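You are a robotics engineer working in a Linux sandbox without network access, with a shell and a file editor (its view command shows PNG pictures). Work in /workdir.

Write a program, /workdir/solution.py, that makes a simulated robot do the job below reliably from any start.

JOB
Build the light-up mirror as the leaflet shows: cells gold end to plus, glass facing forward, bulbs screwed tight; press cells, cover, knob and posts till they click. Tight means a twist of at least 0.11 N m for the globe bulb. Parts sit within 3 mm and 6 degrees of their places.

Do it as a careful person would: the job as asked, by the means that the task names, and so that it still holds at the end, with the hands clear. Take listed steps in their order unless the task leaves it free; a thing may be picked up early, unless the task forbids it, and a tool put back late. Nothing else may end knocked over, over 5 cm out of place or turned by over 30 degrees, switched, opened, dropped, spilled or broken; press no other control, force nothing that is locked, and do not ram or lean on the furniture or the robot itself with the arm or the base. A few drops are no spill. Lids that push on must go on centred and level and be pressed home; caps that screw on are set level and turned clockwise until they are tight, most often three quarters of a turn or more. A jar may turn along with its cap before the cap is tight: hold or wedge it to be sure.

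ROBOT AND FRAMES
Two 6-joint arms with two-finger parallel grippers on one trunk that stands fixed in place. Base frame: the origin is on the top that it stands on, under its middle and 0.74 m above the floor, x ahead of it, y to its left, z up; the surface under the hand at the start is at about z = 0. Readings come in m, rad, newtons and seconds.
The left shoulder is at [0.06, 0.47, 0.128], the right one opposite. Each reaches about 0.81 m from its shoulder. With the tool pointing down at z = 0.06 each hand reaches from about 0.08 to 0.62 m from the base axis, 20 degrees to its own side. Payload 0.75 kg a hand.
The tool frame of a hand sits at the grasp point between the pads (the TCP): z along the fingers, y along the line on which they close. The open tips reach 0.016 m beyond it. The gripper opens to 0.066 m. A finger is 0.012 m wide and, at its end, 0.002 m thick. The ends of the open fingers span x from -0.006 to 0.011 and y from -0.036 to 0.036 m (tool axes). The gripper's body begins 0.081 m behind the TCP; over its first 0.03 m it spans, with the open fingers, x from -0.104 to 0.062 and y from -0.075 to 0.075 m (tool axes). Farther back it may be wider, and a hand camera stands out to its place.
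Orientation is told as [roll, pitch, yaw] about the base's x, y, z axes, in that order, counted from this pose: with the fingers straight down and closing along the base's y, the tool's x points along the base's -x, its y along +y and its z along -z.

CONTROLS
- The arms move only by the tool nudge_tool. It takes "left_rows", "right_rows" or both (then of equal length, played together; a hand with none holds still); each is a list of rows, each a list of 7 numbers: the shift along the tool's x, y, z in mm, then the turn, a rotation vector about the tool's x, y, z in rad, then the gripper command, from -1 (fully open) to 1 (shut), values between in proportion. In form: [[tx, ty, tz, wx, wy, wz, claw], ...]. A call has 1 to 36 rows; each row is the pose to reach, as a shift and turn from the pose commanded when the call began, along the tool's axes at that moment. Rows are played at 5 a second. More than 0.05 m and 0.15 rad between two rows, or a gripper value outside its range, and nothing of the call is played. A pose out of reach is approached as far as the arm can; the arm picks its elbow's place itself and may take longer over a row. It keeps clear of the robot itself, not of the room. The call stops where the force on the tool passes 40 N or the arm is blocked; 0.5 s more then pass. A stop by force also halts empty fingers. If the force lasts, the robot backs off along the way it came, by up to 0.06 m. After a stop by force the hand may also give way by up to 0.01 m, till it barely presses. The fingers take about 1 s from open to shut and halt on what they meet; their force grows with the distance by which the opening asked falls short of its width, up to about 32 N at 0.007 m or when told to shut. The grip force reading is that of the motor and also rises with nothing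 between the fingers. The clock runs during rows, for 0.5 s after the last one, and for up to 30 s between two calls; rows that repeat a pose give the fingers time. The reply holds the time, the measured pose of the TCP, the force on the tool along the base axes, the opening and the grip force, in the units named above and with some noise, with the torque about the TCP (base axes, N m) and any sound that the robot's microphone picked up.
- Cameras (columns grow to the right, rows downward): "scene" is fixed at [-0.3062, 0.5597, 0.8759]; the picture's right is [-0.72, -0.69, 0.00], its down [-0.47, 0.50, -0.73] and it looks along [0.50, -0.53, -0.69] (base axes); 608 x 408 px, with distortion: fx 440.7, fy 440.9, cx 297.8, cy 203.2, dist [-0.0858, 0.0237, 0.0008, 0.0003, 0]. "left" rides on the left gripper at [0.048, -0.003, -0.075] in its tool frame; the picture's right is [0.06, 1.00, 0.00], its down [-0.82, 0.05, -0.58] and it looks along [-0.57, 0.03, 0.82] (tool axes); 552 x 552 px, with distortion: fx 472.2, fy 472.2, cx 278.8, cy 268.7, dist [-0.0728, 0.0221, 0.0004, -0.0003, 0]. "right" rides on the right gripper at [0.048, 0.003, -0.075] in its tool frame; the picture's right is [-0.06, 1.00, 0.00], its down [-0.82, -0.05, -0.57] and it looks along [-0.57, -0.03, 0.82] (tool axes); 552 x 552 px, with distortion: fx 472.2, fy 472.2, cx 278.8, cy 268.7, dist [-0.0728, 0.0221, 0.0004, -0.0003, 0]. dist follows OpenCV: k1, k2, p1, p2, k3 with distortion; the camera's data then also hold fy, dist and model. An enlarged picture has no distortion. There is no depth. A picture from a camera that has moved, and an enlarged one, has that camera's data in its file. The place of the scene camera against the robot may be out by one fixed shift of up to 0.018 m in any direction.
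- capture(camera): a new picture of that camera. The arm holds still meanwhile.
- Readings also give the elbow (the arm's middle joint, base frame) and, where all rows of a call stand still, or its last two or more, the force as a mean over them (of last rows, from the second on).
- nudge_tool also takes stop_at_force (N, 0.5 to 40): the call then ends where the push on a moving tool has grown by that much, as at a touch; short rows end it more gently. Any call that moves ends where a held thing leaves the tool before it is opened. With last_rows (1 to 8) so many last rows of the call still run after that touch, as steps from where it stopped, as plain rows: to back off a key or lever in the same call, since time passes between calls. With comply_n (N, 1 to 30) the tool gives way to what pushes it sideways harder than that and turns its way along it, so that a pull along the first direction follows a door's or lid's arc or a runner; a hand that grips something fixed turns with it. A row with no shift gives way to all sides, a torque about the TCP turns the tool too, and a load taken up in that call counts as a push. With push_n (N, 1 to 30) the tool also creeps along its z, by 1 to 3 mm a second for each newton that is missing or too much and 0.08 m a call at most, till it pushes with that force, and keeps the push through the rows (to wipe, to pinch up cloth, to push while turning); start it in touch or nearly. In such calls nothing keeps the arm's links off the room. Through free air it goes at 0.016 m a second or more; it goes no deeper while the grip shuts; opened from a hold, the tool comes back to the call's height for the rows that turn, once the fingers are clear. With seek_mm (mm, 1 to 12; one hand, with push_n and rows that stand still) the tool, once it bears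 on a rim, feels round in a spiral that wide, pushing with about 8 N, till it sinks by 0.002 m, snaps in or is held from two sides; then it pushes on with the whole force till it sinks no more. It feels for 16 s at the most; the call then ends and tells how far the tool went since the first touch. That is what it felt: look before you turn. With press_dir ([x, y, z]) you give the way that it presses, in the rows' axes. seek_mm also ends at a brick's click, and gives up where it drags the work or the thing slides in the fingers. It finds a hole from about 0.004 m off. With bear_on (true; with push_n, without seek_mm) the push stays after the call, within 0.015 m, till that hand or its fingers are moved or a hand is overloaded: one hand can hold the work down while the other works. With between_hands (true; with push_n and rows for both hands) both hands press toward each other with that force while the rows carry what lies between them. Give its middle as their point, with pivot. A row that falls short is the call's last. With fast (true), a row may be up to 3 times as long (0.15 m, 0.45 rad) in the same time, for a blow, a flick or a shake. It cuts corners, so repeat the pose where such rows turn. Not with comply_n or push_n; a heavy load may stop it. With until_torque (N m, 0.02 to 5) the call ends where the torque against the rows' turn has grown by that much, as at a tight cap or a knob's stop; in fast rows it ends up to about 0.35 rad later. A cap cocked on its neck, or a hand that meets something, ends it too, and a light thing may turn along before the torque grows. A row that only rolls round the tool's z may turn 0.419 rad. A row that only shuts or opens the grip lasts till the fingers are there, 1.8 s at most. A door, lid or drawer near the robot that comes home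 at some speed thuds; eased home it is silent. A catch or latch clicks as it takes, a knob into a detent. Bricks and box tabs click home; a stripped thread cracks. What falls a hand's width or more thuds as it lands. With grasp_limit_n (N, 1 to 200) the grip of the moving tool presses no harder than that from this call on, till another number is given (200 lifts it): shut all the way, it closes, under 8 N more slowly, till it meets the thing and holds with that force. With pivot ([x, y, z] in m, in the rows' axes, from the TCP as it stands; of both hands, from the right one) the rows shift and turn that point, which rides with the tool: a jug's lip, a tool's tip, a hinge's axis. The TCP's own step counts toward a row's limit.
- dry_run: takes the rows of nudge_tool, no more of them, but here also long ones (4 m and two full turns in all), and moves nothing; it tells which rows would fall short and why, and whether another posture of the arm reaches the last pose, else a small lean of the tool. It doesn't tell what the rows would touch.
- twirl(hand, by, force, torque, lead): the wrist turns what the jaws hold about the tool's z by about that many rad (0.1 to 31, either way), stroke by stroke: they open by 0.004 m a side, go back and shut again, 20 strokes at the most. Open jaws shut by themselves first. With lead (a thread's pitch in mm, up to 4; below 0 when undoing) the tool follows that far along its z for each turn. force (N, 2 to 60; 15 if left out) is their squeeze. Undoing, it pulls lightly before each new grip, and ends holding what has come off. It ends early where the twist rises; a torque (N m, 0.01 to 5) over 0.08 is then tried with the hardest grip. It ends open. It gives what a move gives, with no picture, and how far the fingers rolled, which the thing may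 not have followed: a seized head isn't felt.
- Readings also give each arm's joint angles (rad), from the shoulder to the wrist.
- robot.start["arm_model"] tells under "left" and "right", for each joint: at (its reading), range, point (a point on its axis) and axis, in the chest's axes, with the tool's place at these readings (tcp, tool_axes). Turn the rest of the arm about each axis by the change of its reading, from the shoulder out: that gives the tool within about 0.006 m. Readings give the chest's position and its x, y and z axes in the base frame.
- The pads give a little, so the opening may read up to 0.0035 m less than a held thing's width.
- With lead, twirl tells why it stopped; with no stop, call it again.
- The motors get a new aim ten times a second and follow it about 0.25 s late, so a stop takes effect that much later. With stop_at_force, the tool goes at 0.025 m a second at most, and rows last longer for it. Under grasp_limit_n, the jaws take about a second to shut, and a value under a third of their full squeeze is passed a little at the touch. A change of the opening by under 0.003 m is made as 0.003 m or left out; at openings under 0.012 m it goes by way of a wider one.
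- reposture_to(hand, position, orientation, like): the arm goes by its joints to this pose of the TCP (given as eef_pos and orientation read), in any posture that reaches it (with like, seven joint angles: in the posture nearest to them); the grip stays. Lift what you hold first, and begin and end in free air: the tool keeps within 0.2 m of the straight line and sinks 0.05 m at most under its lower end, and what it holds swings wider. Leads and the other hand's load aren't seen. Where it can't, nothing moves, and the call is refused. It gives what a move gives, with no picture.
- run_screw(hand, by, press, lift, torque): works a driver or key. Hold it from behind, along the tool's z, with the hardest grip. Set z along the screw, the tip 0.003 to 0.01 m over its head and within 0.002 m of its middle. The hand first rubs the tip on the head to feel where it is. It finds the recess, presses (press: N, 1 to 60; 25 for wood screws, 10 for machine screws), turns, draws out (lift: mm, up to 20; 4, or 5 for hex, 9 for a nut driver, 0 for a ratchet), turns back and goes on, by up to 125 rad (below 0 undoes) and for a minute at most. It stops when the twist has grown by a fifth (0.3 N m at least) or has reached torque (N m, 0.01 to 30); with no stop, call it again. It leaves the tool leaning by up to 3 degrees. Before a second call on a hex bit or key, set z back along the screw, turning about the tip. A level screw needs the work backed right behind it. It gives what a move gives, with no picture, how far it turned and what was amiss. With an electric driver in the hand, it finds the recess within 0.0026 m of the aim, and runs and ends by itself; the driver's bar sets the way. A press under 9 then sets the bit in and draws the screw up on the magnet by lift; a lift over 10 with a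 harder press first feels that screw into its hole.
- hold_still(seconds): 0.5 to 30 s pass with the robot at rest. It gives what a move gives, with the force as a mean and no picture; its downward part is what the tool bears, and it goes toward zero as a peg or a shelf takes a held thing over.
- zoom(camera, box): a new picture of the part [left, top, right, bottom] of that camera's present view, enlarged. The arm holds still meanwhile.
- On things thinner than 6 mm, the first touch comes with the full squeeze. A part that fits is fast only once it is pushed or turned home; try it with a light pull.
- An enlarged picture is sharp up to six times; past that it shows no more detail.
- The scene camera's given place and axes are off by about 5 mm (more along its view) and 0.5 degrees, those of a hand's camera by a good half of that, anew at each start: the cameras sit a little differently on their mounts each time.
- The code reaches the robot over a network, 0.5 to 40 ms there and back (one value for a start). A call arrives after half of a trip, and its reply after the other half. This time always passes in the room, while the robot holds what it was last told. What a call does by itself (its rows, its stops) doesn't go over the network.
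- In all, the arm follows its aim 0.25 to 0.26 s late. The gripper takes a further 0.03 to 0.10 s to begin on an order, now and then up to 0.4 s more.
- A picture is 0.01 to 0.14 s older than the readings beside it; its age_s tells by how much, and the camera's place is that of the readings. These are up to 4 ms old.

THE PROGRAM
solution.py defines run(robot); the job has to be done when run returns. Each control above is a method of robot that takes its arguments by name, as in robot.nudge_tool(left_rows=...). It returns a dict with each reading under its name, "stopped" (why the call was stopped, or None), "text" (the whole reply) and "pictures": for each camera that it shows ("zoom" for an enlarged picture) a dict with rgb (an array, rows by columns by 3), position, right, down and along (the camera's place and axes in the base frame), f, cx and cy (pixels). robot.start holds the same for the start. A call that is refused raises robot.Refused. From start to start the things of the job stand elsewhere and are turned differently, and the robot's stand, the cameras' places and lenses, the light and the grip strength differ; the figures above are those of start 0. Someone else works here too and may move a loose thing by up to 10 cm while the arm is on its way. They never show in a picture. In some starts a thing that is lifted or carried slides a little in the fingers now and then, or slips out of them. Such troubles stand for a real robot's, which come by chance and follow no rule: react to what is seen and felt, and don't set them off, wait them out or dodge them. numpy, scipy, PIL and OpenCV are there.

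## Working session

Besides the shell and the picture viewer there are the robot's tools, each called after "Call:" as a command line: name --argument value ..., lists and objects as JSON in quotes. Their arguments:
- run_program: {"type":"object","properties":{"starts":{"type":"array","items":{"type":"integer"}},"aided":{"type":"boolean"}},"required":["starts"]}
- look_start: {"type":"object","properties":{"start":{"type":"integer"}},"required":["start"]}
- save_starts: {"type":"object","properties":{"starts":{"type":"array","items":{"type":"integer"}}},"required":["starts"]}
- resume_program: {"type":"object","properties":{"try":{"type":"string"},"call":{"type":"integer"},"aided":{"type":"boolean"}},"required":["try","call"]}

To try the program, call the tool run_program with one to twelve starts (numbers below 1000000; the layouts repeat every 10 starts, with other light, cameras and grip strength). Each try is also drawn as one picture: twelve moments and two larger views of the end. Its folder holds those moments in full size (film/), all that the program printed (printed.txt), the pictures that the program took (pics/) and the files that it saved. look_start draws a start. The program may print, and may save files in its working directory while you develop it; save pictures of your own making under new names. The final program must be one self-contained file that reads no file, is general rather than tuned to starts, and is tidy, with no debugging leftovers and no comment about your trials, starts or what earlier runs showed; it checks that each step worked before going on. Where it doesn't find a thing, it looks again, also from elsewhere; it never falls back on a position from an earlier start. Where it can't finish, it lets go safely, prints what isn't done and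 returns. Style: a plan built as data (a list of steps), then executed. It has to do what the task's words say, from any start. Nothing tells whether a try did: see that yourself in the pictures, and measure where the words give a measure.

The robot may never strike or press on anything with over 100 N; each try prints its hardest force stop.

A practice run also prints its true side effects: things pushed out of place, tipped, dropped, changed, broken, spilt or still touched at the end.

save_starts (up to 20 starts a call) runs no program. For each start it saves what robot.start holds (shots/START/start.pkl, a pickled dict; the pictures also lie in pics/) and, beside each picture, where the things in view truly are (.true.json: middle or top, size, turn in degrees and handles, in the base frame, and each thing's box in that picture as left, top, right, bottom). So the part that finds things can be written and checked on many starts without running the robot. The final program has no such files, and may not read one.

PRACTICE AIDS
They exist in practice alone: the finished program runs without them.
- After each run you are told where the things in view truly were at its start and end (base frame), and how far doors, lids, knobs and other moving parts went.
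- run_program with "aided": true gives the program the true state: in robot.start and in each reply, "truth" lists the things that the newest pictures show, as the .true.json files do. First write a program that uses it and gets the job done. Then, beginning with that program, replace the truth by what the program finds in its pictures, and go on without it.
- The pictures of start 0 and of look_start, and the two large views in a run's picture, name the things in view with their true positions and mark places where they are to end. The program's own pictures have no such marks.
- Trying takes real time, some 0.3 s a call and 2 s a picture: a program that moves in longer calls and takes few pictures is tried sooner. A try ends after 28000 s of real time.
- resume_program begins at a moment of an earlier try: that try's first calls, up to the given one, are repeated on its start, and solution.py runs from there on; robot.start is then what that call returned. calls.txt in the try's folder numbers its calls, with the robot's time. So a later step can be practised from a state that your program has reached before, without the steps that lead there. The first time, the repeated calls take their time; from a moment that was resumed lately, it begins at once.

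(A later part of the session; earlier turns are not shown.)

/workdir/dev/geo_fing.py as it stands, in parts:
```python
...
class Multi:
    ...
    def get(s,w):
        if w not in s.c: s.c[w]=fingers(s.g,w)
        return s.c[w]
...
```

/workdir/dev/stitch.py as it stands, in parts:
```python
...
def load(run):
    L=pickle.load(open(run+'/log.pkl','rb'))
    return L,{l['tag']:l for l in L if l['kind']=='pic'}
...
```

```bash
cd /workdir; ls; ls dev runs start0 start0/pics shots/0 shots/0/pics; wc -l dev/*.py
```

```text
dev
m1.png
m2.png
pics
runs
shots
solution.py
start0
dev:
M004.pkl
M004b.pkl
S004.pkl
bundle.py
fing.py
fr1.py
fr2.py
fr3.py
geo_fing.py
geo_plinth.py
geo_plinth2.py
kin.py
kin1.pkl
kin1.py
kin2.py
kin3.py
kin4.py
lib0.py
lib1.py
meas.py
mont.py
r003
r004
r005_0
r005_1
r005_2
stitch.py
vis.py

runs:
002_start7
003_start0
004_start3
005_start0
005_start1
005_start2
006_start2
006_start4
007_start2
008_start2

shots/0:
pics
start.pkl

shots/0/pics:
000_left.json
000_left.png
000_left.true.json
000_right.json
000_right.png
000_right.true.json
000_scene.json
000_scene.png
000_scene.true.json

start0:
pics

start0/pics:
000_left.json
000_left.png
000_right.json
000_right.png
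000_scene.json
000_scene.png
   30 dev/bundle.py
   19 dev/fing.py
   10 dev/fr1.py
   20 dev/fr2.py
   11 dev/fr3.py
   42 dev/geo_fing.py
   27 dev/geo_plinth.py
   34 dev/geo_plinth2.py
   24 dev/kin.py
   16 dev/kin1.py
   12 dev/kin2.py
   36 dev/kin3.py
   20 dev/kin4.py
   33 dev/lib0.py
   68 dev/lib1.py
   22 dev/meas.py
    8 dev/mont.py
   13 dev/stitch.py
  137 dev/vis.py
  582 total
```

```bash
cd /workdir; cat dev/vis.py dev/kin.py dev/lib1.py
```

```text
import numpy as np, cv2
from scipy.spatial.transform import Rotation as Rot
def ex(w): return Rot.from_rotvec(w).as_matrix()
def lg(R): return Rot.from_matrix(R).as_rotvec()
def T(R=np.eye(3),p=(0,0,0)):
    M=np.eye(4);M[:3,:3]=R;M[:3,3]=p;return M
def X(v): return T(ex(v[3:]),v[:3])
def V(M): return np.r_[M[:3,3],lg(M[:3,:3])]
inv=np.linalg.inv
def app(M,P): return P@M[:3,:3].T+M[:3,3]
def campose(p): return T(np.c_[p['right'],p['down'],p['along']],p['position']*1000)
def ortho(M):
    U,_,W=np.linalg.svd(M[:3,:3]);return T(U@W,M[:3,3])
class Shape:
    def __init__(s): s.P=[];s.D=[];s.G=[];s.rods=[];s.balls=[];s.boxes=[];s.names=[]
    def grp(s,name):
        if name not in s.names: s.names.append(name)
        return s.names.index(name)
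    def line(s,a,b,name='',n=None,step=1.5):
        a,b=np.array(a,float),np.array(b,float);L=np.linalg.norm(b-a);n=n or max(2,int(L/step))
        t=(np.arange(n)+.5)/n
        s.P+=list(a+t[:,None]*(b-a));s.D+=[(b-a)/L]*n;s.G+=[s.grp(name)]*n
    def arc(s,c,r,name='',a0=0,a1=360,u=(1,0,0),v=(0,1,0),n=None):
        n=n or max(3,int(abs(a1-a0)/57.3*r/1.2))
        a=np.radians(a0+(np.arange(n)+.5)/n*(a1-a0))[:,None];u,v=np.array(u),np.array(v)
        s.P+=list(np.array(c)+r*(np.cos(a)*u+np.sin(a)*v));s.D+=list(-np.sin(a)*u+np.cos(a)*v);s.G+=[s.grp(name)]*n
    def rect(s,c,hx,hy,name='',trim=1.5,n=(None,None)):
        x,y,z=c
        for k in (1,-1):
            s.line((x+k*hx,y-k*(hy-trim),z),(x+k*hx,y+k*(hy-trim),z),name+('+x' if k>0 else '-x'),n[1])
            s.line((x+k*(hx-trim),y+k*hy,z),(x-k*(hx-trim),y+k*hy,z),name+('+y' if k>0 else '-y'),n[0])
    def rod(s,a,b,r,name='',n=None,r2=None):
        a,b=np.array(a,float),np.array(b,float);s.rods.append((a,b,r,r if r2 is None else r2,s.grp(name),n or max(2,int(np.linalg.norm(b-a)/1.5))))
    def ball(s,c,r,name=''): s.balls.append((np.array(c,float),r,s.grp(name)))
    def box(s,lo,hi): s.boxes.append((np.array(lo,float),np.array(hi,float)))
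    def contour(s,eye):
        P,D,G=[np.array(s.P).reshape(-1,3)],[np.array(s.D).reshape(-1,3)],[np.array(s.G,int)]
        for a,b,r,r2,g,n in s.rods:
            d=(b-a)/np.linalg.norm(b-a);e=eye-a;e=e-d*(e@d);L=np.linalg.norm(e);e/=L;w=np.cross(d,e);t=(np.arange(n)[:,None]+.5)/n
            for k in (1,-1):
                q=min(r/L,1);o=e*q+k*w*np.sqrt(1-q*q)
                P.append(a+t*(b-a)+(r+t*(r2-r))*o);D.append(np.tile(k*d,(n,1)));G.append(np.full(n,g))
        for c,r,g in s.balls:
            e=eye-c;L=np.linalg.norm(e);e/=L;u=np.cross(e,[.3,.5,.1]);u/=np.linalg.norm(u);v=np.cross(e,u);a=np.linspace(0,2*np.pi,64,endpoint=False)[:,None];q=r/L
            P.append(c+r*(e*q+np.sqrt(1-q*q)*(np.cos(a)*u+np.sin(a)*v)));D.append(-np.sin(a)*u+np.cos(a)*v);G.append(np.full(64,g))
        return np.vstack(P),np.vstack(D),np.concatenate(G)
    def hides(s,eye,P,m=0.3):
        d=P-eye;L=np.linalg.norm(d,axis=1);d=d/L[:,None];h=np.zeros(len(P),bool);r=1/np.where(np.abs(d)<1e-9,1e-9,d)
        for lo,hi in s.boxes:
            a=(lo+m-eye)*r;b=(hi-m-eye)*r
            t0=np.minimum(a,b).max(1);t1=np.maximum(a,b).min(1)
            h|=(t0<t1)&(t0<L)&(t1>0)
        for c,rad,_ in s.balls:
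            t=d@(c-eye);h|=(np.linalg.norm(eye+d*t[:,None]-c,axis=1)<rad-m)&(t<L)
        return h
class Pic:
    def __init__(s,p):
        rgb=p['rgb'];s.f,s.c=p['f'],np.array([p['cx'],p['cy']])
        if 'dist' in p:
            K=np.array([[p['f'],0,p['cx']],[0,p['fy'],p['cy']],[0,0,1]]);K2=K.copy();K2[1,1]=p['f']
            m=cv2.initUndistortRectifyMap(K,np.array(p['dist'],float),None,K2,rgb.shape[1::-1],cv2.CV_32FC1);rgb=cv2.remap(rgb,*m,cv2.INTER_CUBIC)
        s.rgb=rgb;s.pose=ortho(campose(p));s.h,s.w=rgb.shape[:2]
        l=np.log(cv2.GaussianBlur(rgb.astype(np.float32),(0,0),0.7)+25)
        s.F=np.dstack([l.mean(2),1.5*(l[...,0]-l[...,1]),1.5*((l[...,0]+l[...,1])/2-l[...,2])])
        dark=(cv2.GaussianBlur(rgb,(0,0),2).max(2)<62).astype(np.uint8)
        k=int(s.f/25)|1
        dark=cv2.morphologyEx(dark,cv2.MORPH_OPEN,np.ones((k,k),np.uint8))
        s.mask=cv2.dilate(dark,np.ones((k//2|1,)*2,np.uint8))>0
    def proj(s,Pc): return Pc[:,:2]/Pc[:,2:]*s.f+s.c
    def inside(s,uv,m=4): return (uv[:,0]>m)&(uv[:,1]>m)&(uv[:,0]<s.w-1-m)&(uv[:,1]<s.h-1-m)
    def edges(s,uv,nrm,R,K=4,thr=0.012):
        o=np.arange(-R-1,R+2,dtype=float);tan=np.c_[-nrm[:,1],nrm[:,0]]
        pr=0
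        for k in (-1.5,0,1.5):
            q=(uv+k*tan)[:,None]+o[None,:,None]*nrm[:,None]
            pr=pr+cv2.remap(s.F,q[...,0].astype(np.float32),q[...,1].astype(np.float32),cv2.INTER_LINEAR,borderMode=cv2.BORDER_REPLICATE)/3
        g=np.linalg.norm(pr[:,2:]-pr[:,:-2],axis=2)/2
        a,b,c=g[:,:-2],g[:,1:-1],g[:,2:]
        pk=np.where((b>a)&(b>=c)&(b>thr),b,0)
        i=np.argsort(-pk,1)[:,:K];r=np.arange(len(uv))[:,None]
        off=o[2:-2][i]+0.5*(a-c)[r,i]/np.minimum((a-2*b+c)[r,i],-1e-9)*(pk[r,i]>0)
        return off,pk[r,i]
def samples(pic,sh,M,usemask=True):
    eye=inv(M)[:3,3];P,D,G=sh.contour(eye);Pc=app(M,P);ok=Pc[:,2]>20
    Pc[~ok]=(0,0,1);uv=pic.proj(Pc);ok&=pic.inside(uv)&~sh.hides(eye,P)
    t=pic.proj(Pc+0.1*D@M[:3,:3].T)-uv;L=np.linalg.norm(t,axis=1);t/=L[:,None]+1e-12
    if usemask:
        q=uv[ok].round().astype(int);ok[ok]=~pic.mask[q[:,1],q[:,0]]
    return P,G,uv,np.c_[-t[:,1],t[:,0]],ok,L*10
def fit(pic,sh,M,sig=(20,12,8,5,3,2,1.2,0.8),prior=None,usemask=True):
    M0=M.copy()
    for sg in sig:
        P,G,uv,n,ok,L=samples(pic,sh,M,usemask);idx=np.flatnonzero(ok);P,uv,n,L=P[ok],uv[ok],n[ok],L[ok]
        if len(P)<10: return M,dict(score=0)
        off,st=pic.edges(uv,n,int(2.5*sg)+2);st=np.minimum(st,0.08)
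        for it in range(3):
            Pc=app(M,P);d=((pic.proj(Pc)-uv)*n).sum(1)
            r=off-d[:,None];w=st*np.exp(-0.5*(r/sg)**2);w/=w.sum(1,keepdims=True)+0.01
            W=w.sum(1);res=(w*r).sum(1)/(W+1e-9)
            gc=np.c_[n,-(n*Pc[:,:2]).sum(1)/Pc[:,2]]*(pic.f/Pc[:,2:]);g=gc@M[:3,:3]
            J=np.c_[g,np.cross(P,g)];Wt=W*np.minimum(1,L/3)/max(sg,1)**2/4
            H=J.T@(J*Wt[:,None]);b=J.T@(Wt*res)
            Pi=np.diag([1/30**2]*3+[1/0.1**2]*3) if prior is None else prior
            M=M@X(np.linalg.solve(H+Pi,b-Pi@V(inv(M0)@M)))
    return M,dict(score=(W>0.5).mean(),H=H,idx=idx,G=G[idx],uv=uv+n*(d+res)[:,None],n=n,W=W,res=res,Wt=Wt,rms=np.sqrt((W*res**2).sum()/W.sum()))
def coarse(pic,sh,M,rng=0.13,rolls=np.radians(np.arange(-6,7,2)),scales=(0.95,1,1.05),top=3):
    k=pic.f/230
    F=cv2.resize(pic.F,None,fx=1/k,fy=1/k,interpolation=cv2.INTER_AREA);F=cv2.GaussianBlur(F,(0,0),0.8)
    gx,gy=cv2.Sobel(F,-1,1,0)/8,cv2.Sobel(F,-1,0,1)/8
    free=cv2.resize((~pic.mask).astype(np.float32),F.shape[1::-1])
    maps=[]
    for a in np.arange(8)*np.pi/8:
        m=np.linalg.norm(gx*np.cos(a)+gy*np.sin(a),axis=2)-np.linalg.norm(-gx*np.sin(a)+gy*np.cos(a),axis=2)
        maps.append(cv2.GaussianBlur(cv2.dilate(np.clip(m,0,0.05)*free,np.ones((3,3))),(0,0),1.0))
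    n=int(rng*230);maps=np.pad(np.array(maps),((0,0),(n,n),(n,n)))
    out=[]
    for ro in rolls:
        for sc in scales:
            A=T(ex([0,0,ro]))@M;A[2,3]*=sc
            P,G,uv,nr,ok,L=samples(pic,sh,A,False);uv=((uv[ok]+.5)/k).astype(int)[::2];b=(np.round(np.arctan2(nr[ok,1],nr[ok,0])/np.pi*8).astype(int)%8)[::2]
            acc=np.zeros((2*n+1,2*n+1),np.float32)
            for (u,v),bb,w in zip(uv,b,np.minimum(L[ok][::2],3)):
                m=maps[bb,v:v+2*n+1,u:u+2*n+1]
                if m.shape==acc.shape: acc+=m*w
            j,i=np.unravel_index(acc.argmax(),acc.shape)
            out.append((acc.max(),T(ex([-(j-n)/240,(i-n)/240,0]))@A))
    out.sort(key=lambda x:-x[0])
    best=[fit(pic,sh,A,sig=np.array((10,6,4,2.5,1.5,1))*max(1,pic.f/600)) for _,A in out[:top]]
    return max(best,key=lambda b:b[1]['W'].sum() if 'W' in b[1] else 0)
def draw(pic,items,scale=1,rot=True):
    im=cv2.resize(pic.rgb[...,::-1],None,fx=scale,fy=scale,interpolation=cv2.INTER_CUBIC)
    for sh,M in items:
        P,G,uv,n,ok,L=samples(pic,sh,M,False)
        for u in uv[ok]:
            q=((u+.5)*scale-.5).round().astype(int);im[q[1],q[0]]=(0,255,0)
            if scale*pic.w<700: continue
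    return im[::-1,::-1].copy() if rot else im
from vis import *
R0=np.diag([-1.,1,-1])
def rpy(o): return Rot.from_euler('xyz',o).as_matrix()@R0
IDX=[0,1,3,4,5,6]
class Kin:
    def __init__(s,m,chest=(0,0,127.9)):
        s.at=np.array(m['at'])[IDX];s.pt=np.array(m['point'])[IDX]*1000+chest;s.ax=np.array(m['axis'])[IDX];s.ax/=np.linalg.norm(s.ax,axis=1)[:,None]
        s.rng=np.array(m['range'])[IDX];s.tcp=ortho(T(np.array(m['tool_axes']).T,np.array(m['tcp'])*1000+chest))
    def chain(s,q):
        M=np.eye(4);pts=[];axs=[]
        for p,a,d in zip(s.pt,s.ax,q-s.at):
            pts.append(app(M,p));axs.append(M[:3,:3]@a);R=ex(a*d);M=M@T(R,p-R@p)
        return M@s.tcp,np.array(pts),np.array(axs)
    def fk(s,q): return s.chain(q)[0]
    def jac(s,q):
        M,p,a=s.chain(q);return np.vstack([np.cross(a,M[:3,3]-p).T,a.T])
    def ik(s,G,q):
        q=q.copy()
        for _ in range(30):
            M=s.fk(q);e=np.r_[G[:3,3]-M[:3,3],lg(G[:3,:3]@M[:3,:3].T)]
            if np.abs(e*[1,1,1,200,200,200]).max()<1e-3: break
            d=np.linalg.solve(s.jac(q),e);q+=d*min(1,0.4/np.abs(d).max())
        return q
def readpose(r,sd): return T(rpy(r[sd+'_orientation']),np.array(r[sd+'_eef_pos'])*1000)
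import numpy as np, cv2, pickle
from scipy.spatial.transform import Rotation as Rot
def ex(w): return Rot.from_rotvec(w).as_matrix()
def lg(R): return Rot.from_matrix(R).as_rotvec()
def T(R=np.eye(3),p=(0,0,0)):
    M=np.eye(4);M[:3,:3]=R;M[:3,3]=p;return M
def X(v): return T(ex(v[3:]),v[:3])
def V(M): return np.r_[M[:3,3],lg(M[:3,:3])]
inv=np.linalg.inv
def app(M,P): return P@M[:3,:3].T+M[:3,3]
def ortho(M):
    U,_,W=np.linalg.svd(M[:3,:3]);return T(U@W,M[:3,3])
R0=np.diag([-1.,1,-1])
def rpy(o): return Rot.from_euler('xyz',o).as_matrix()@R0
IDX=[0,1,3,4,5,6]
class Kin:
    def __init__(s,m,chest=(0,0,127.9)):
        s.at=np.array(m['at'])[IDX];s.pt=np.array(m['point'])[IDX]*1000+chest;s.ax=np.array(m['axis'])[IDX];s.ax/=np.linalg.norm(s.ax,axis=1)[:,None]
        s.rng=np.array(m['range'])[IDX];s.tcp=ortho(T(np.array(m['tool_axes']).T,np.array(m['tcp'])*1000+chest))
    def chain(s,q):
        M=np.eye(4);pts=[];axs=[]
        for p,a,d in zip(s.pt,s.ax,q-s.at):
            pts.append(app(M,p));axs.append(M[:3,:3]@a);R=ex(a*d);M=M@T(R,p-R@p)
        return M@s.tcp,np.array(pts),np.array(axs)
    def fk(s,q): return s.chain(q)[0]
    def jac(s,q):
        M,p,a=s.chain(q);return np.vstack([np.cross(a,M[:3,3]-p).T,a.T])
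    def ik(s,G,q):
        q=q.copy()
        for _ in range(30):
            M=s.fk(q);e=np.r_[G[:3,3]-M[:3,3],lg(G[:3,:3]@M[:3,:3].T)]
            if np.abs(e*[1,1,1,200,200,200]).max()<1e-3: break
            d=np.linalg.solve(s.jac(q),e);q+=d*min(1,0.4/np.abs(d).max())
        return q
def readpose(r,sd): return T(rpy(r[sd+'_orientation']),np.array(r[sd+'_eef_pos'])*1000)
def tool(p,yaw=0,pitch=0,roll=0):
    r=np.radians
    return T(Rot.from_euler('z',r(yaw)).as_matrix()@Rot.from_euler('xy',[r(roll),r(pitch)]).as_matrix()@R0,p)
LOG=[]
def slim(r): return {k:v for k,v in r.items() if k not in('pictures','text')}
class Arm:
    def __init__(s,robot,side):
        s.r=robot;s.side=side;s.last=robot.start;s.K=Kin(robot.start['arm_model'][side]);s.cmd=s.read();s.claw=-1;s.q=s.K.at.copy()
    def read(s): return readpose(s.last,s.side)
    def play(s,poses,**kw):
        rows=[]
        for G in poses:
            D=inv(s.cmd)@G;rows.append([float(x) for x in (*V(D),s.claw)])
        s.last=s.r.nudge_tool(**{s.side+'_rows':rows},**kw)
        s.cmd=poses[-1].copy()
        if s.last['stopped'] or 'out of reach' in s.last['text']:
            print(s.last['stopped'],[k+str(v) for k,v in s.last.items() if 'reach' in k]);s.cmd=s.read()
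        s.q=s.K.ik(s.read(),np.array(s.last[s.side+'_joint angles'])[IDX])
        LOG.append(dict(kind='go',side=s.side,cmd=s.cmd.copy(),q=s.q,qc=s.K.ik(s.cmd,s.q),reply=slim(s.last)))
        return s.last
    def go(s,G,step=30,rot=0.12,hold=1,**kw):
        v=V(inv(s.cmd)@G)
        n=int(max(1,np.ceil(max(np.linalg.norm(v[:3])/step,np.linalg.norm(v[3:])/rot))));n=min(n,36-hold)
        poses=[s.cmd@X(v*min(1,i/n)) for i in range(1,n+1+hold)];q=s.q
        for P in poses:
            q=s.K.ik(P,q)
            if (q<s.K.rng[:,0]+.03).any() or (q>s.K.rng[:,1]-.03).any(): print('LIMIT',G[:3,3],q.round(2));return None
        return s.play(poses,**kw)
    def shot(s,tag,box=(0,0,552,552),cam=None):
        o=s.r.zoom(camera=cam or s.side,box=list(box))
        LOG.append(dict(kind='pic',tag=tag,side=s.side,cam=cam or s.side,cmd=s.cmd.copy(),q=s.q,reply=slim(s.last),truth=o.get('truth'),pic=list(o['pictures'].values())[0]))
        return o
def save(): pickle.dump(LOG,open('log.pkl','wb'))
```

View /workdir/start0/pics/000_scene.png

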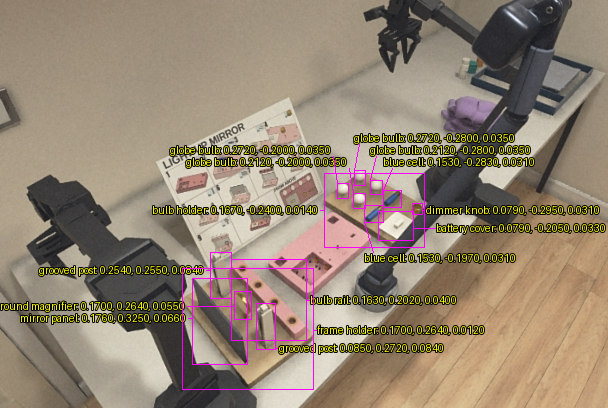

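```bash
cd /workdir; python -c "
import json
d=json.load(open('shots/0/pics/000_scene.true.json'))
for x in (d if isinstance(d,list) else d.get('things',d)): print(x)
"; cat dev/geo_plinth2.py dev/geo_fing.py dev/kin3.py dev/bundle.py dev/stitch.py dev/mont.py dev/meas.py; ls pics dev/r003 dev/r004 runs/004_start3 | head -40
```

```text
{'name': 'mirror panel', 'centre': [0.176, 0.325, 0.066], 'size': [0.184, 0.006, 0.119], 'yaw': -6.0, 'tilt': 0, 'foot_top_z': [0.006, 0.125], 'box': [192, 278, 247, 364]}
{'name': 'bulb rail', 'centre': [0.163, 0.202, 0.04], 'size': [0.244, 0.032, 0.031], 'yaw': -6.0, 'tilt': 0, 'foot_top_z': [0.024, 0.055], 'box': [231, 259, 306, 340]}
{'name': 'round magnifier', 'centre': [0.17, 0.264, 0.055], 'size': [0.056, 0.008, 0.098], 'yaw': -6.0, 'tilt': 0, 'foot_top_z': [0.006, 0.104], 'box': [234, 291, 251, 319]}
{'name': 'blue cell', 'centre': [0.153, -0.197, 0.031], 'size': [0.065, 0.018, 0.018], 'yaw': -90.0, 'tilt': 10, 'foot_top_z': [0.02, 0.041], 'box': [364, 205, 383, 222]}
{'name': 'blue cell', 'centre': [0.153, -0.283, 0.031], 'size': [0.065, 0.018, 0.018], 'yaw': -90.0, 'tilt': 10, 'foot_top_z': [0.02, 0.041], 'box': [383, 190, 401, 207]}
{'name': 'battery cover', 'centre': [0.079, -0.205, 0.033], 'size': [0.086, 0.074, 0.022], 'yaw': -90.0, 'tilt': 0, 'foot_top_z': [0.022, 0.044], 'box': [378, 211, 413, 240]}
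{'name': 'dimmer knob', 'centre': [0.079, -0.295, 0.031], 'size': [0.026, 0.026, 0.017], 'yaw': -90.0, 'tilt': 0, 'foot_top_z': [0.022, 0.039], 'box': [412, 203, 422, 214]}
{'name': 'grooved post', 'centre': [0.085, 0.272, 0.084], 'size': [0.024, 0.02, 0.155], 'yaw': -96.0, 'tilt': 0, 'foot_top_z': [0.006, 0.161], 'box': [256, 303, 275, 349]}
{'name': 'grooved post', 'centre': [0.254, 0.255, 0.084], 'size': [0.024, 0.02, 0.155], 'yaw': -96.0, 'tilt': 0, 'foot_top_z': [0.006, 0.161], 'box': [210, 252, 231, 298]}
{'name': 'globe bulb', 'centre': [0.212, -0.2, 0.035], 'size': [0.033, 0.033, 0.057], 'yaw': -90.0, 'tilt': 0, 'foot_top_z': [0.006, 0.063], 'box': [353, 193, 365, 208]}
{'name': 'globe bulb', 'centre': [0.212, -0.28, 0.035], 'size': [0.033, 0.033, 0.057], 'yaw': -90.0, 'tilt': 0, 'foot_top_z': [0.006, 0.063], 'box': [370, 180, 382, 194]}
{'name': 'globe bulb', 'centre': [0.272, -0.2, 0.035], 'size': [0.033, 0.033, 0.057], 'yaw': -90.0, 'tilt': 0, 'foot_top_z': [0.006, 0.063], 'box': [337, 183, 348, 198]}
{'name': 'globe bulb', 'centre': [0.272, -0.28, 0.035], 'size': [0.033, 0.033, 0.057], 'yaw': -90.0, 'tilt': 0, 'foot_top_z': [0.006, 0.063], 'box': [354, 170, 365, 185]}
{'name': 'frame holder', 'centre': [0.17, 0.264, 0.012], 'size': [0.176, 0.27, 0.024], 'yaw': -96.0, 'tilt': 0, 'foot_top_z': [0.0, 0.024], 'box': [182, 268, 313, 389]}
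{'name': 'bulb holder', 'centre': [0.167, -0.24, 0.014], 'size': [0.18, 0.27, 0.027], 'yaw': -90.0, 'tilt': 0, 'foot_top_z': [0.0, 0.027], 'box': [324, 173, 424, 247]}
import sys;sys.path.insert(0,'dev')
from bundle import *;from mont import *;import pickle
G0=dict(top=30,hx=70,hy=125,bx=-25,by=62,bhx=34,bhy=39.8,bz=28.8,bc=1.2,px=45,py=100,phx=10.3,phy=12.3,pz=28.5,pc=1.5,sx=-30,sy=-92,shx=3.3,shy=6.3,sz=28.5,sc=1.5,kx=-30,ky=-30,kr=3,r=1.0,plusy=12,plusx=16,pw=0.75,pl=4.3,cr=10,bot=0.5,r2=1)
def plinth(g):
    s=Shape();r=g['r'];hx,hy,top=g['hx'],g['hy'],g['top']
    for k in (1,-1):
        s.rod((k*(hx-r),-112,top-r),(k*(hx-r),112,top-r),r,'top',n=120);s.rod((-58,k*(hy-r),top-r),(58,k*(hy-r),top-r),r,'top',n=60)
    s.rect((0,0,g['bot']),hx,hy,'bot',12,n=(60,120))
    s.rect((g['bx'],g['by'],g['bz']),g['bhx'],g['bhy'],'bay',2,n=(42,50))
    s.rect((g['bx'],g['by'],top),g['bhx']+g['bc'],g['bhy']+g['bc'],'bayo',2,n=(42,50))
    for k in (1,-1):
        s.rect((g['px'],k*g['py'],g['pz']),g['phx'],g['phy'],'post',1.5,n=(12,14))
        s.rect((g['px'],k*g['py'],top),g['phx']+g['pc'],g['phy']+g['pc'],'posto',1.5,n=(12,14))
        x=g['bx']+k*g['plusx'];y=g['plusy'];w=g['pw']
        for a in (1,-1):
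            for b in (1,-1):
                s.line((x+a*w,y+b*1.5,top),(x+a*w,y+b*3.8,top),'plus',3);s.line((x+b*1.5,y+a*w,top),(x+b*3.8,y+a*w,top),'plus',3)
        for j in (1,-1): s.arc((k*(hx-g['cr']),j*(hy-g['cr']),top-0.4),g['cr']-0.3,'cor',0,90,(k,0,0),(0,j,0),n=10)
    s.rect((g['sx'],g['sy'],g['sz']),g['shx'],g['shy'],'slot',1,n=(4,8))
    s.rect((g['sx'],g['sy'],top),g['shx']+g['sc'],g['shy']+g['sc'],'sloto',1,n=(4,8))
    s.rod((g['kx'],g['ky'],32),(g['kx'],g['ky'],40),g['kr'],'shaft',n=8)
    s.box((-69,-120,0),(69,120,27));s.box((-65,-124,0),(65,124,27))
    for lo,hi in (((-65,-124),(65,-114)),((-65,114),(65,124)),((-69,-120),(-60.3,120)),((57,-120),(69,120)),((-69,-84),(69,20.9)),((10.3,-124),(33,124)),((10.3,-86),(69,86)),((-69,-120),(-35,20.9)),((-25,-124),(33,20.9)),((-65,-124),(33,-100)),((-65,103.1),(33,124))): s.box((*lo,0),(*hi,30.2))
    return s
if __name__=='__main__':
    S=pickle.load(open('dev/S004.pkl','rb'));Ms=pickle.load(open('dev/M004.pkl','rb'))
    tags=('r0','r3','r4','r5','r6','r7','l5')
    views=[(Pic(S[t]),Ms[t]) for t in tags]
    g,Ms=bundle(plinth,G0,[k for k in G0 if k not in('hx','hy','top','r2')],views,sigs=(2.5,2,2,1.5,1.5,1.2,1,1))
    cv2.imwrite('m1.png',draw(views[4][0],[(plinth(g),Ms[4])])[0:1000,50:1050])
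    import meas
    def bk(i,u,v,z,ax=2):
        M=inv(Ms[i]);return meas.back((M[:3,:3],M[:3,3]),meas.raw(u,v,1150),z,ax)
    pickle.dump(dict(zip(tags,Ms)),open('dev/M004b.pkl','wb'))
import sys;sys.path.insert(0,'dev')
from kin import *;from stitch import *;from bundle import *;from mont import *
np.set_printoptions(precision=2,suppress=True,linewidth=170)
G0=dict(xa=6,xb=-4,zt=14,xc=-13.5,yc=1,yd=2,xe=12,ye=24,xd=6,yt=0,zb=14)
def fingers(g,w):
    s=Shape()
    for k in (1,-1):
        P=lambda x,y,z:np.array((x,k*(w+y),z))
        A,B,C,D,E=P(g['xa'],g['yt'],g['zt']),P(g['xb'],g['yt'],g['zb']),P(g['xc'],g['yc'],-45),P(g['xd'],g['yd'],g['zt']),P(g['xe'],g['ye'],-15)
        s.line(A+.1*(B-A),A+.9*(B-A),'tip',12);s.line(B+.03*(C-B),C,'far',60);s.line(D+.05*(E-D),E,'out',40);s.line(A+.2*(D-A),A+.8*(D-A),'end',2)
    return s
class Multi:
    def __init__(s,g): s.g=g;s.c={}
    def get(s,w):
        if w not in s.c: s.c[w]=fingers(s.g,w)
        return s.c[w]
sets=[]
L,P=load('dev/r004')
for sd,pre in (('right','rf'),('left','lf')):
    sets.append([(Pic(P[f'{pre}{c}']['pic']),P[f'{pre}{c}']['reply'][sd+'_width']*500,inv(ortho(campose(P[f'{pre}{c}']['pic'])))@readpose(P[f'{pre}{c}']['reply'],sd)) for c in (-1,-0.5,0,0.5)])
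for s in range(10):
    d=pickle.load(open(f'shots/{s}/start.pkl','rb'))
    for sd in ('right','left'):
        p=Pic(d['pictures'][sd]);sets.append([(p,d[sd+'_width']*500,inv(p.pose)@readpose(d,sd))])
g=dict(G0);free=[k for k in G0];xs=[np.zeros(6) for _ in sets];Pi=np.diag([1/1.8**2]*3+[1/0.005**2]*3)
for sg in (12,10,8,6,4,3,2,1.5,1,1):
    nf=len(free);N=nf+6*len(sets);H=np.zeros((N,N));b=np.zeros(N);m0=Multi(g);ms=[Multi({**g,k:g[k]+1e-3}) for k in free];rm=[]
    for i,st in enumerate(sets):
        for p,w,M0 in st:
            M=inv(X(xs[i]))@M0;a=assoc(p,m0.get(w),M,sg,False)
            res=lambda sh,M:((p.proj(app(M,np.array(sh.P)[a[0]]))-a[1])*a[2]).sum(1)*np.sqrt(a[3])
            r=res(m0.get(w),M);J=np.zeros((len(r),N));rm.append(np.sqrt((r**2).sum()/a[3].sum()))
            for k in range(nf): J[:,k]=(res(ms[k].get(w),M)-r)/1e-3
            for k in range(6): J[:,nf+6*i+k]=(res(m0.get(w),inv(X(xs[i]+np.eye(6)[k]*1e-5))@M0)-r)/1e-5
            H+=J.T@J/max(sg,1)**2;b-=J.T@r/max(sg,1)**2
        s=slice(nf+6*i,nf+6*i+6);H[s,s]+=Pi;b[s]-=Pi@xs[i]
    H[:nf,:nf]+=np.eye(nf)/25;b[:nf]-=np.array([g[k]-G0[k] for k in free])/25
    d=np.linalg.solve(H,b)
    for k,n in enumerate(free): g[n]+=d[k]
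    xs=[x+d[nf+6*i:nf+6*i+6] for i,x in enumerate(xs)]
sd=np.sqrt(np.diag(inv(H)));print(' '.join(f'{n}={g[n]:.2f}({sd[k]:.2f})' for k,n in enumerate(free)));print(np.array(rm))
xs=np.array(xs)*[1,1,1,57.3,57.3,57.3];print(xs[[0,1,8,9,2,3,6,7]],xs.mean(0),xs.std(0),sd[nf+12:nf+18]*[1,1,1,57.3,57.3,57.3])
import sys;sys.path.insert(0,'dev')
from kin import *;import pickle,copy
np.set_printoptions(precision=2,suppress=True,linewidth=170)
D=pickle.load(open('dev/kin1.pkl','rb'))
def grav(K,q):
    M,p,a=K.chain(q)
    coms=[(p[1]+p[2])/2,(p[2]+p[4])/2,p[4],M[:3,3]-M[:3,2]*110];ms=[0.8,0.6,0.3,0.7];first=[1,2,3,5]
    return np.array([sum(m*9.81e-3*np.cross(c-p[j],[0,0,-1])@a[j] for c,m,f in zip(coms,ms,first) if f>=j) for j in range(6)])
for s,sd in ((0,'right'),(0,'left'),(2,'right'),(2,'left')):
    K=Kin(D[s]['model'][sd]);R=[r for r in D[s]['rows'] if r['side']==sd and r['tag']=='big']
    Q=np.array([r['q'][IDX] for r in R]);TG=np.array([grav(K,q) for q in Q]);F=[K.fk(q) for q in Q]
    TF=np.array([K.jac(q).T@np.r_[np.array(r['reply'][sd+'_ft_force'])/1000,r['reply'][sd+'_wrist_torque']] for q,r in zip(Q,R)])
    Lw=[np.linalg.cholesky(inv(inv(r['H'])+np.diag([.2**2]*3+[.001**2]*3))).T for r in R]
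    for name in sys.argv[1:]:
        def res(x,full=False):
            out=[];Pl=T(ex([0,0,x[2]]),(176+x[0],x[1],0))
            for r,q,tg,f,tf,lw in zip(R,Q,TG,F,TF,Lw):
                dq=x[9:15].copy()
                if '+G' in name: dq+=x[15:21]*(tg-TG.mean(0))
                if 'gain' in name: dq+=x[21:27]*(q-Q.mean(0))
                if 'tf' in name: dq+=x[21:27]*np.tanh(tf/np.array([.3,.3,.3,.1,.1,.05]))
                if 'tl' in name: dq+=x[21:27]*tf
                if 'sg' in name: dq+=x[21:27]*np.tanh(tg/0.03)
                B=X(x[27:33]) if 'base' in name else np.eye(4)
                cam=B@K.fk(q+dq)@inv(f)@r['cam']@X(x[3:9])
                e=V(inv(inv(cam)@Pl)@r['M'])
                out.append(e if full else lw@e)
            if full: return np.array(out)
            return np.r_[np.concatenate(out),x[:2]/5,x[2]/0.02,x[3:6]/3,x[6:9]/0.01,x[9:27]/0.05,x[27:30]/3,x[30:]/0.02]
        x=np.zeros(33)
        for it in range(4):
            r=res(x);J=np.array([(res(x+1e-5*d)-r)/1e-5 for d in np.eye(len(x))]).T
            w=np.ones(len(r)) if it<2 else 1/(1+(r/4)**2)
            x-=np.linalg.solve(J.T@(J*w[:,None]),J.T@(w*r))
        e=res(x,True)*[1,1,1,57.3,57.3,57.3]
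        print(s,sd,name.ljust(9),'res',1.48*np.median(np.abs(e),0),'pl',x[:3]*[1,1,57.3],'m',x[3:9]*[1,1,1,57.3,57.3,57.3],'\n      off',x[9:15]*57.3,'g',x[15:21]*57.3,x[21:27]*57.3,x[27:]*[1,1,1,57.3,57.3,57.3] if 'base' in name else '')
from vis import *
from scipy.optimize import least_squares
def assoc(pic,sh,M,sg,usemask=True):
    P,G,uv,n,ok,L=samples(pic,sh,M,usemask);idx=np.flatnonzero(ok);uv,n,L=uv[ok],n[ok],L[ok]
    off,st=pic.edges(uv,n,int(2.5*sg)+2,thr=0.008);st=np.minimum(st,0.08)
    w=st*np.exp(-0.5*(off/sg)**2);k=w.argmax(1);r=np.arange(len(k));W=w[r,k]/(w.sum(1)+0.01)
    return idx,uv+n*off[r,k][:,None],n,W*np.minimum(1,L/3),G[ok],off[r,k]
def bundle(build,g,free,views,sigs=(4,3,2,1.5,1.2,1),usemask=True,pri=None,fixpose=False,gs=1.0):
    g=dict(g);Ms=[M.copy() for _,M in views];g0=dict(g)
    for sg in sigs:
        sh=build(g);A=[assoc(p,sh,M,sg,usemask) for (p,_),M in zip(views,Ms)]
        def res(sh,M,p,a):
            P=sh.contour(inv(M)[:3,3])[0][a[0]];return ((p.proj(app(M,P))-a[1])*a[2]).sum(1)*np.sqrt(a[3])
        nf=len(free);N=nf+6*len(views);H=np.zeros((N,N));b=np.zeros(N)
        shs=[build({**g,k:g[k]+1e-3}) for k in free]
        for i,((p,M0),M,a) in enumerate(zip(views,Ms,A)):
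            r=res(sh,M,p,a);J=np.zeros((len(r),N))
            for k,s2 in enumerate(shs): J[:,k]=(res(s2,M,p,a)-r)/1e-3
            for k in range(6): J[:,nf+6*i+k]=(res(sh,M@X(np.eye(6)[k]*1e-5),p,a)-r)/1e-5
            H+=J.T@J/4;b-=J.T@r/4
            s=slice(nf+6*i,nf+6*i+6);Pi=np.diag([1/20**2]*3+[1/0.1**2]*3)*(1e9 if fixpose else 1) if pri is None else pri
            H[s,s]+=Pi;b[s]-=Pi@V(inv(M0)@M)
        H[:nf,:nf]+=np.eye(nf)/gs**2;b[:nf]-=np.array([g[k]-g0[k] for k in free])/gs**2
        d=np.linalg.solve(H,b)
        for k,n in enumerate(free): g[n]+=d[k]
        Ms=[M@X(d[nf+6*i:nf+6*i+6]) for i,M in enumerate(Ms)]
    sd=np.sqrt(np.diag(inv(H)))
    print(' '.join(f'{n}={g[n]:.2f}({sd[k]:.2f})' for k,n in enumerate(free)))
    print('rms',[round(float(np.sqrt((a[3]*a[5]**2).sum()/a[3].sum())),2) for a in A])
    return g,Ms
import pickle,numpy as np,cv2
def load(run):
    L=pickle.load(open(run+'/log.pkl','rb'))
    return L,{l['tag']:l for l in L if l['kind']=='pic'}
def stitch(P,tag,n=2):
    ts=[P[tag+f'_{i}{j}']['pic'] for i in range(n) for j in range(n)]
    f=950.;W=1150;c=575.
    acc=np.zeros((W,W,3),np.float32);w=np.zeros((W,W,1),np.float32)
    for t in ts:
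        s=f/t['f'];M=np.array([[s,0,c-s*t['cx']],[0,s,c-s*t['cy']]])
        acc+=cv2.warpAffine(t['rgb'].astype(np.float32),M,(W,W));w[...,0]+=cv2.warpAffine(np.ones(t['rgb'].shape[:2],np.float32),M,(W,W))
    o=dict(ts[0]);o.update(f=f,cx=c,cy=c,rgb=(acc/np.maximum(w,1e-3)).clip(0,255).astype(np.uint8))
    return o
import cv2,numpy as np
def mont(ims,cols,out,size=None,labels=None):
    if size: ims=[cv2.resize(i,size,interpolation=cv2.INTER_AREA) for i in ims]
    ims=[i.copy() for i in ims]
    if labels:
        for i,l in zip(ims,labels): cv2.putText(i,str(l),(4,16),0,0.5,(0,255,255),1,cv2.LINE_AA)
    while len(ims)%cols: ims.append(np.zeros_like(ims[0]))
    cv2.imwrite(out,np.vstack([np.hstack(ims[i:i+cols]) for i in range(0,len(ims),cols)]))
import numpy as np,cv2,pickle
np.set_printoptions(precision=1,suppress=True,linewidth=150)
S=pickle.load(open('dev/S004.pkl','rb'))
def raw(u,v,disp): # displayed (rotated, resized) -> raw px
    s=1150/disp
    return np.array([1149-((u+.5)*s-.5),1149-((v+.5)*s-.5)])
K=np.array([[950,0,575],[0,950,575],[0,0,1.]])
def pnp(P,uv):
    ok,r,t=cv2.solvePnP(np.array(P,float),np.array(uv,float),K,None,flags=cv2.SOLVEPNP_SQPNP)
    r,t=cv2.solvePnPRefineLM(np.array(P,float),np.array(uv,float),K,None,r,t)
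    R=cv2.Rodrigues(r)[0]
    e=cv2.projectPoints(np.array(P,float),r,t,K,None)[0][:,0]-uv
    print('res',np.abs(e).max())
    return R.T,(-R.T@t)[:,0]
def back(cam,uv,z,ax=2):
    R,c=cam;d=R@np.linalg.inv(K)@np.array([*uv,1]);return c+d*(z-c[ax])/d[ax]
if __name__=='__main__':
    f=lambda u,v:raw(u-900,v,900)
    cam=pnp([(-70,125,30),(70,125,30),(70,-125,30),(-70,-125,30)],np.array([f(1097.8,113),f(1434.7,100.3),f(1507.3,718.5),f(1104.4,755.4)]))
    print(cam[1],S['r3']['position']*1000-[176,0,0]);print(np.round(cam[0].T,3).tolist(),S['r3']['right'],S['r3']['down'])
    for n,u,v,z in [('bayTL',1124,158,30),('bayTR',1295,153,30),('bayBR',1310,336,30),('bayBL',1127,347,30),('+1',1179,369,30),('+2',1263.5,364,30),('-1',1171.5,132,30),('-2',1250,130,30),('shaft',1207.5,467,42),('slotTL',1204,624,30),('slotBR',1234,669,30),('h1TL',1397,613,30),('h1BR',1468,689,30),('h2TL',1350,125,30),('h2BR',1412,182,30)]:
        print(n,back(cam,f(u,v),z))
dev/r003:
calls.txt
film
film.png
log.pkl
pics
printed.txt
solution.py

dev/r004:
calls.txt
film
film.png
log.pkl
pics
printed.txt
solution.py

pics:

runs/004_start3:
calls.txt
film
film.png
log.pkl
pics
printed.txt
solution.py
```

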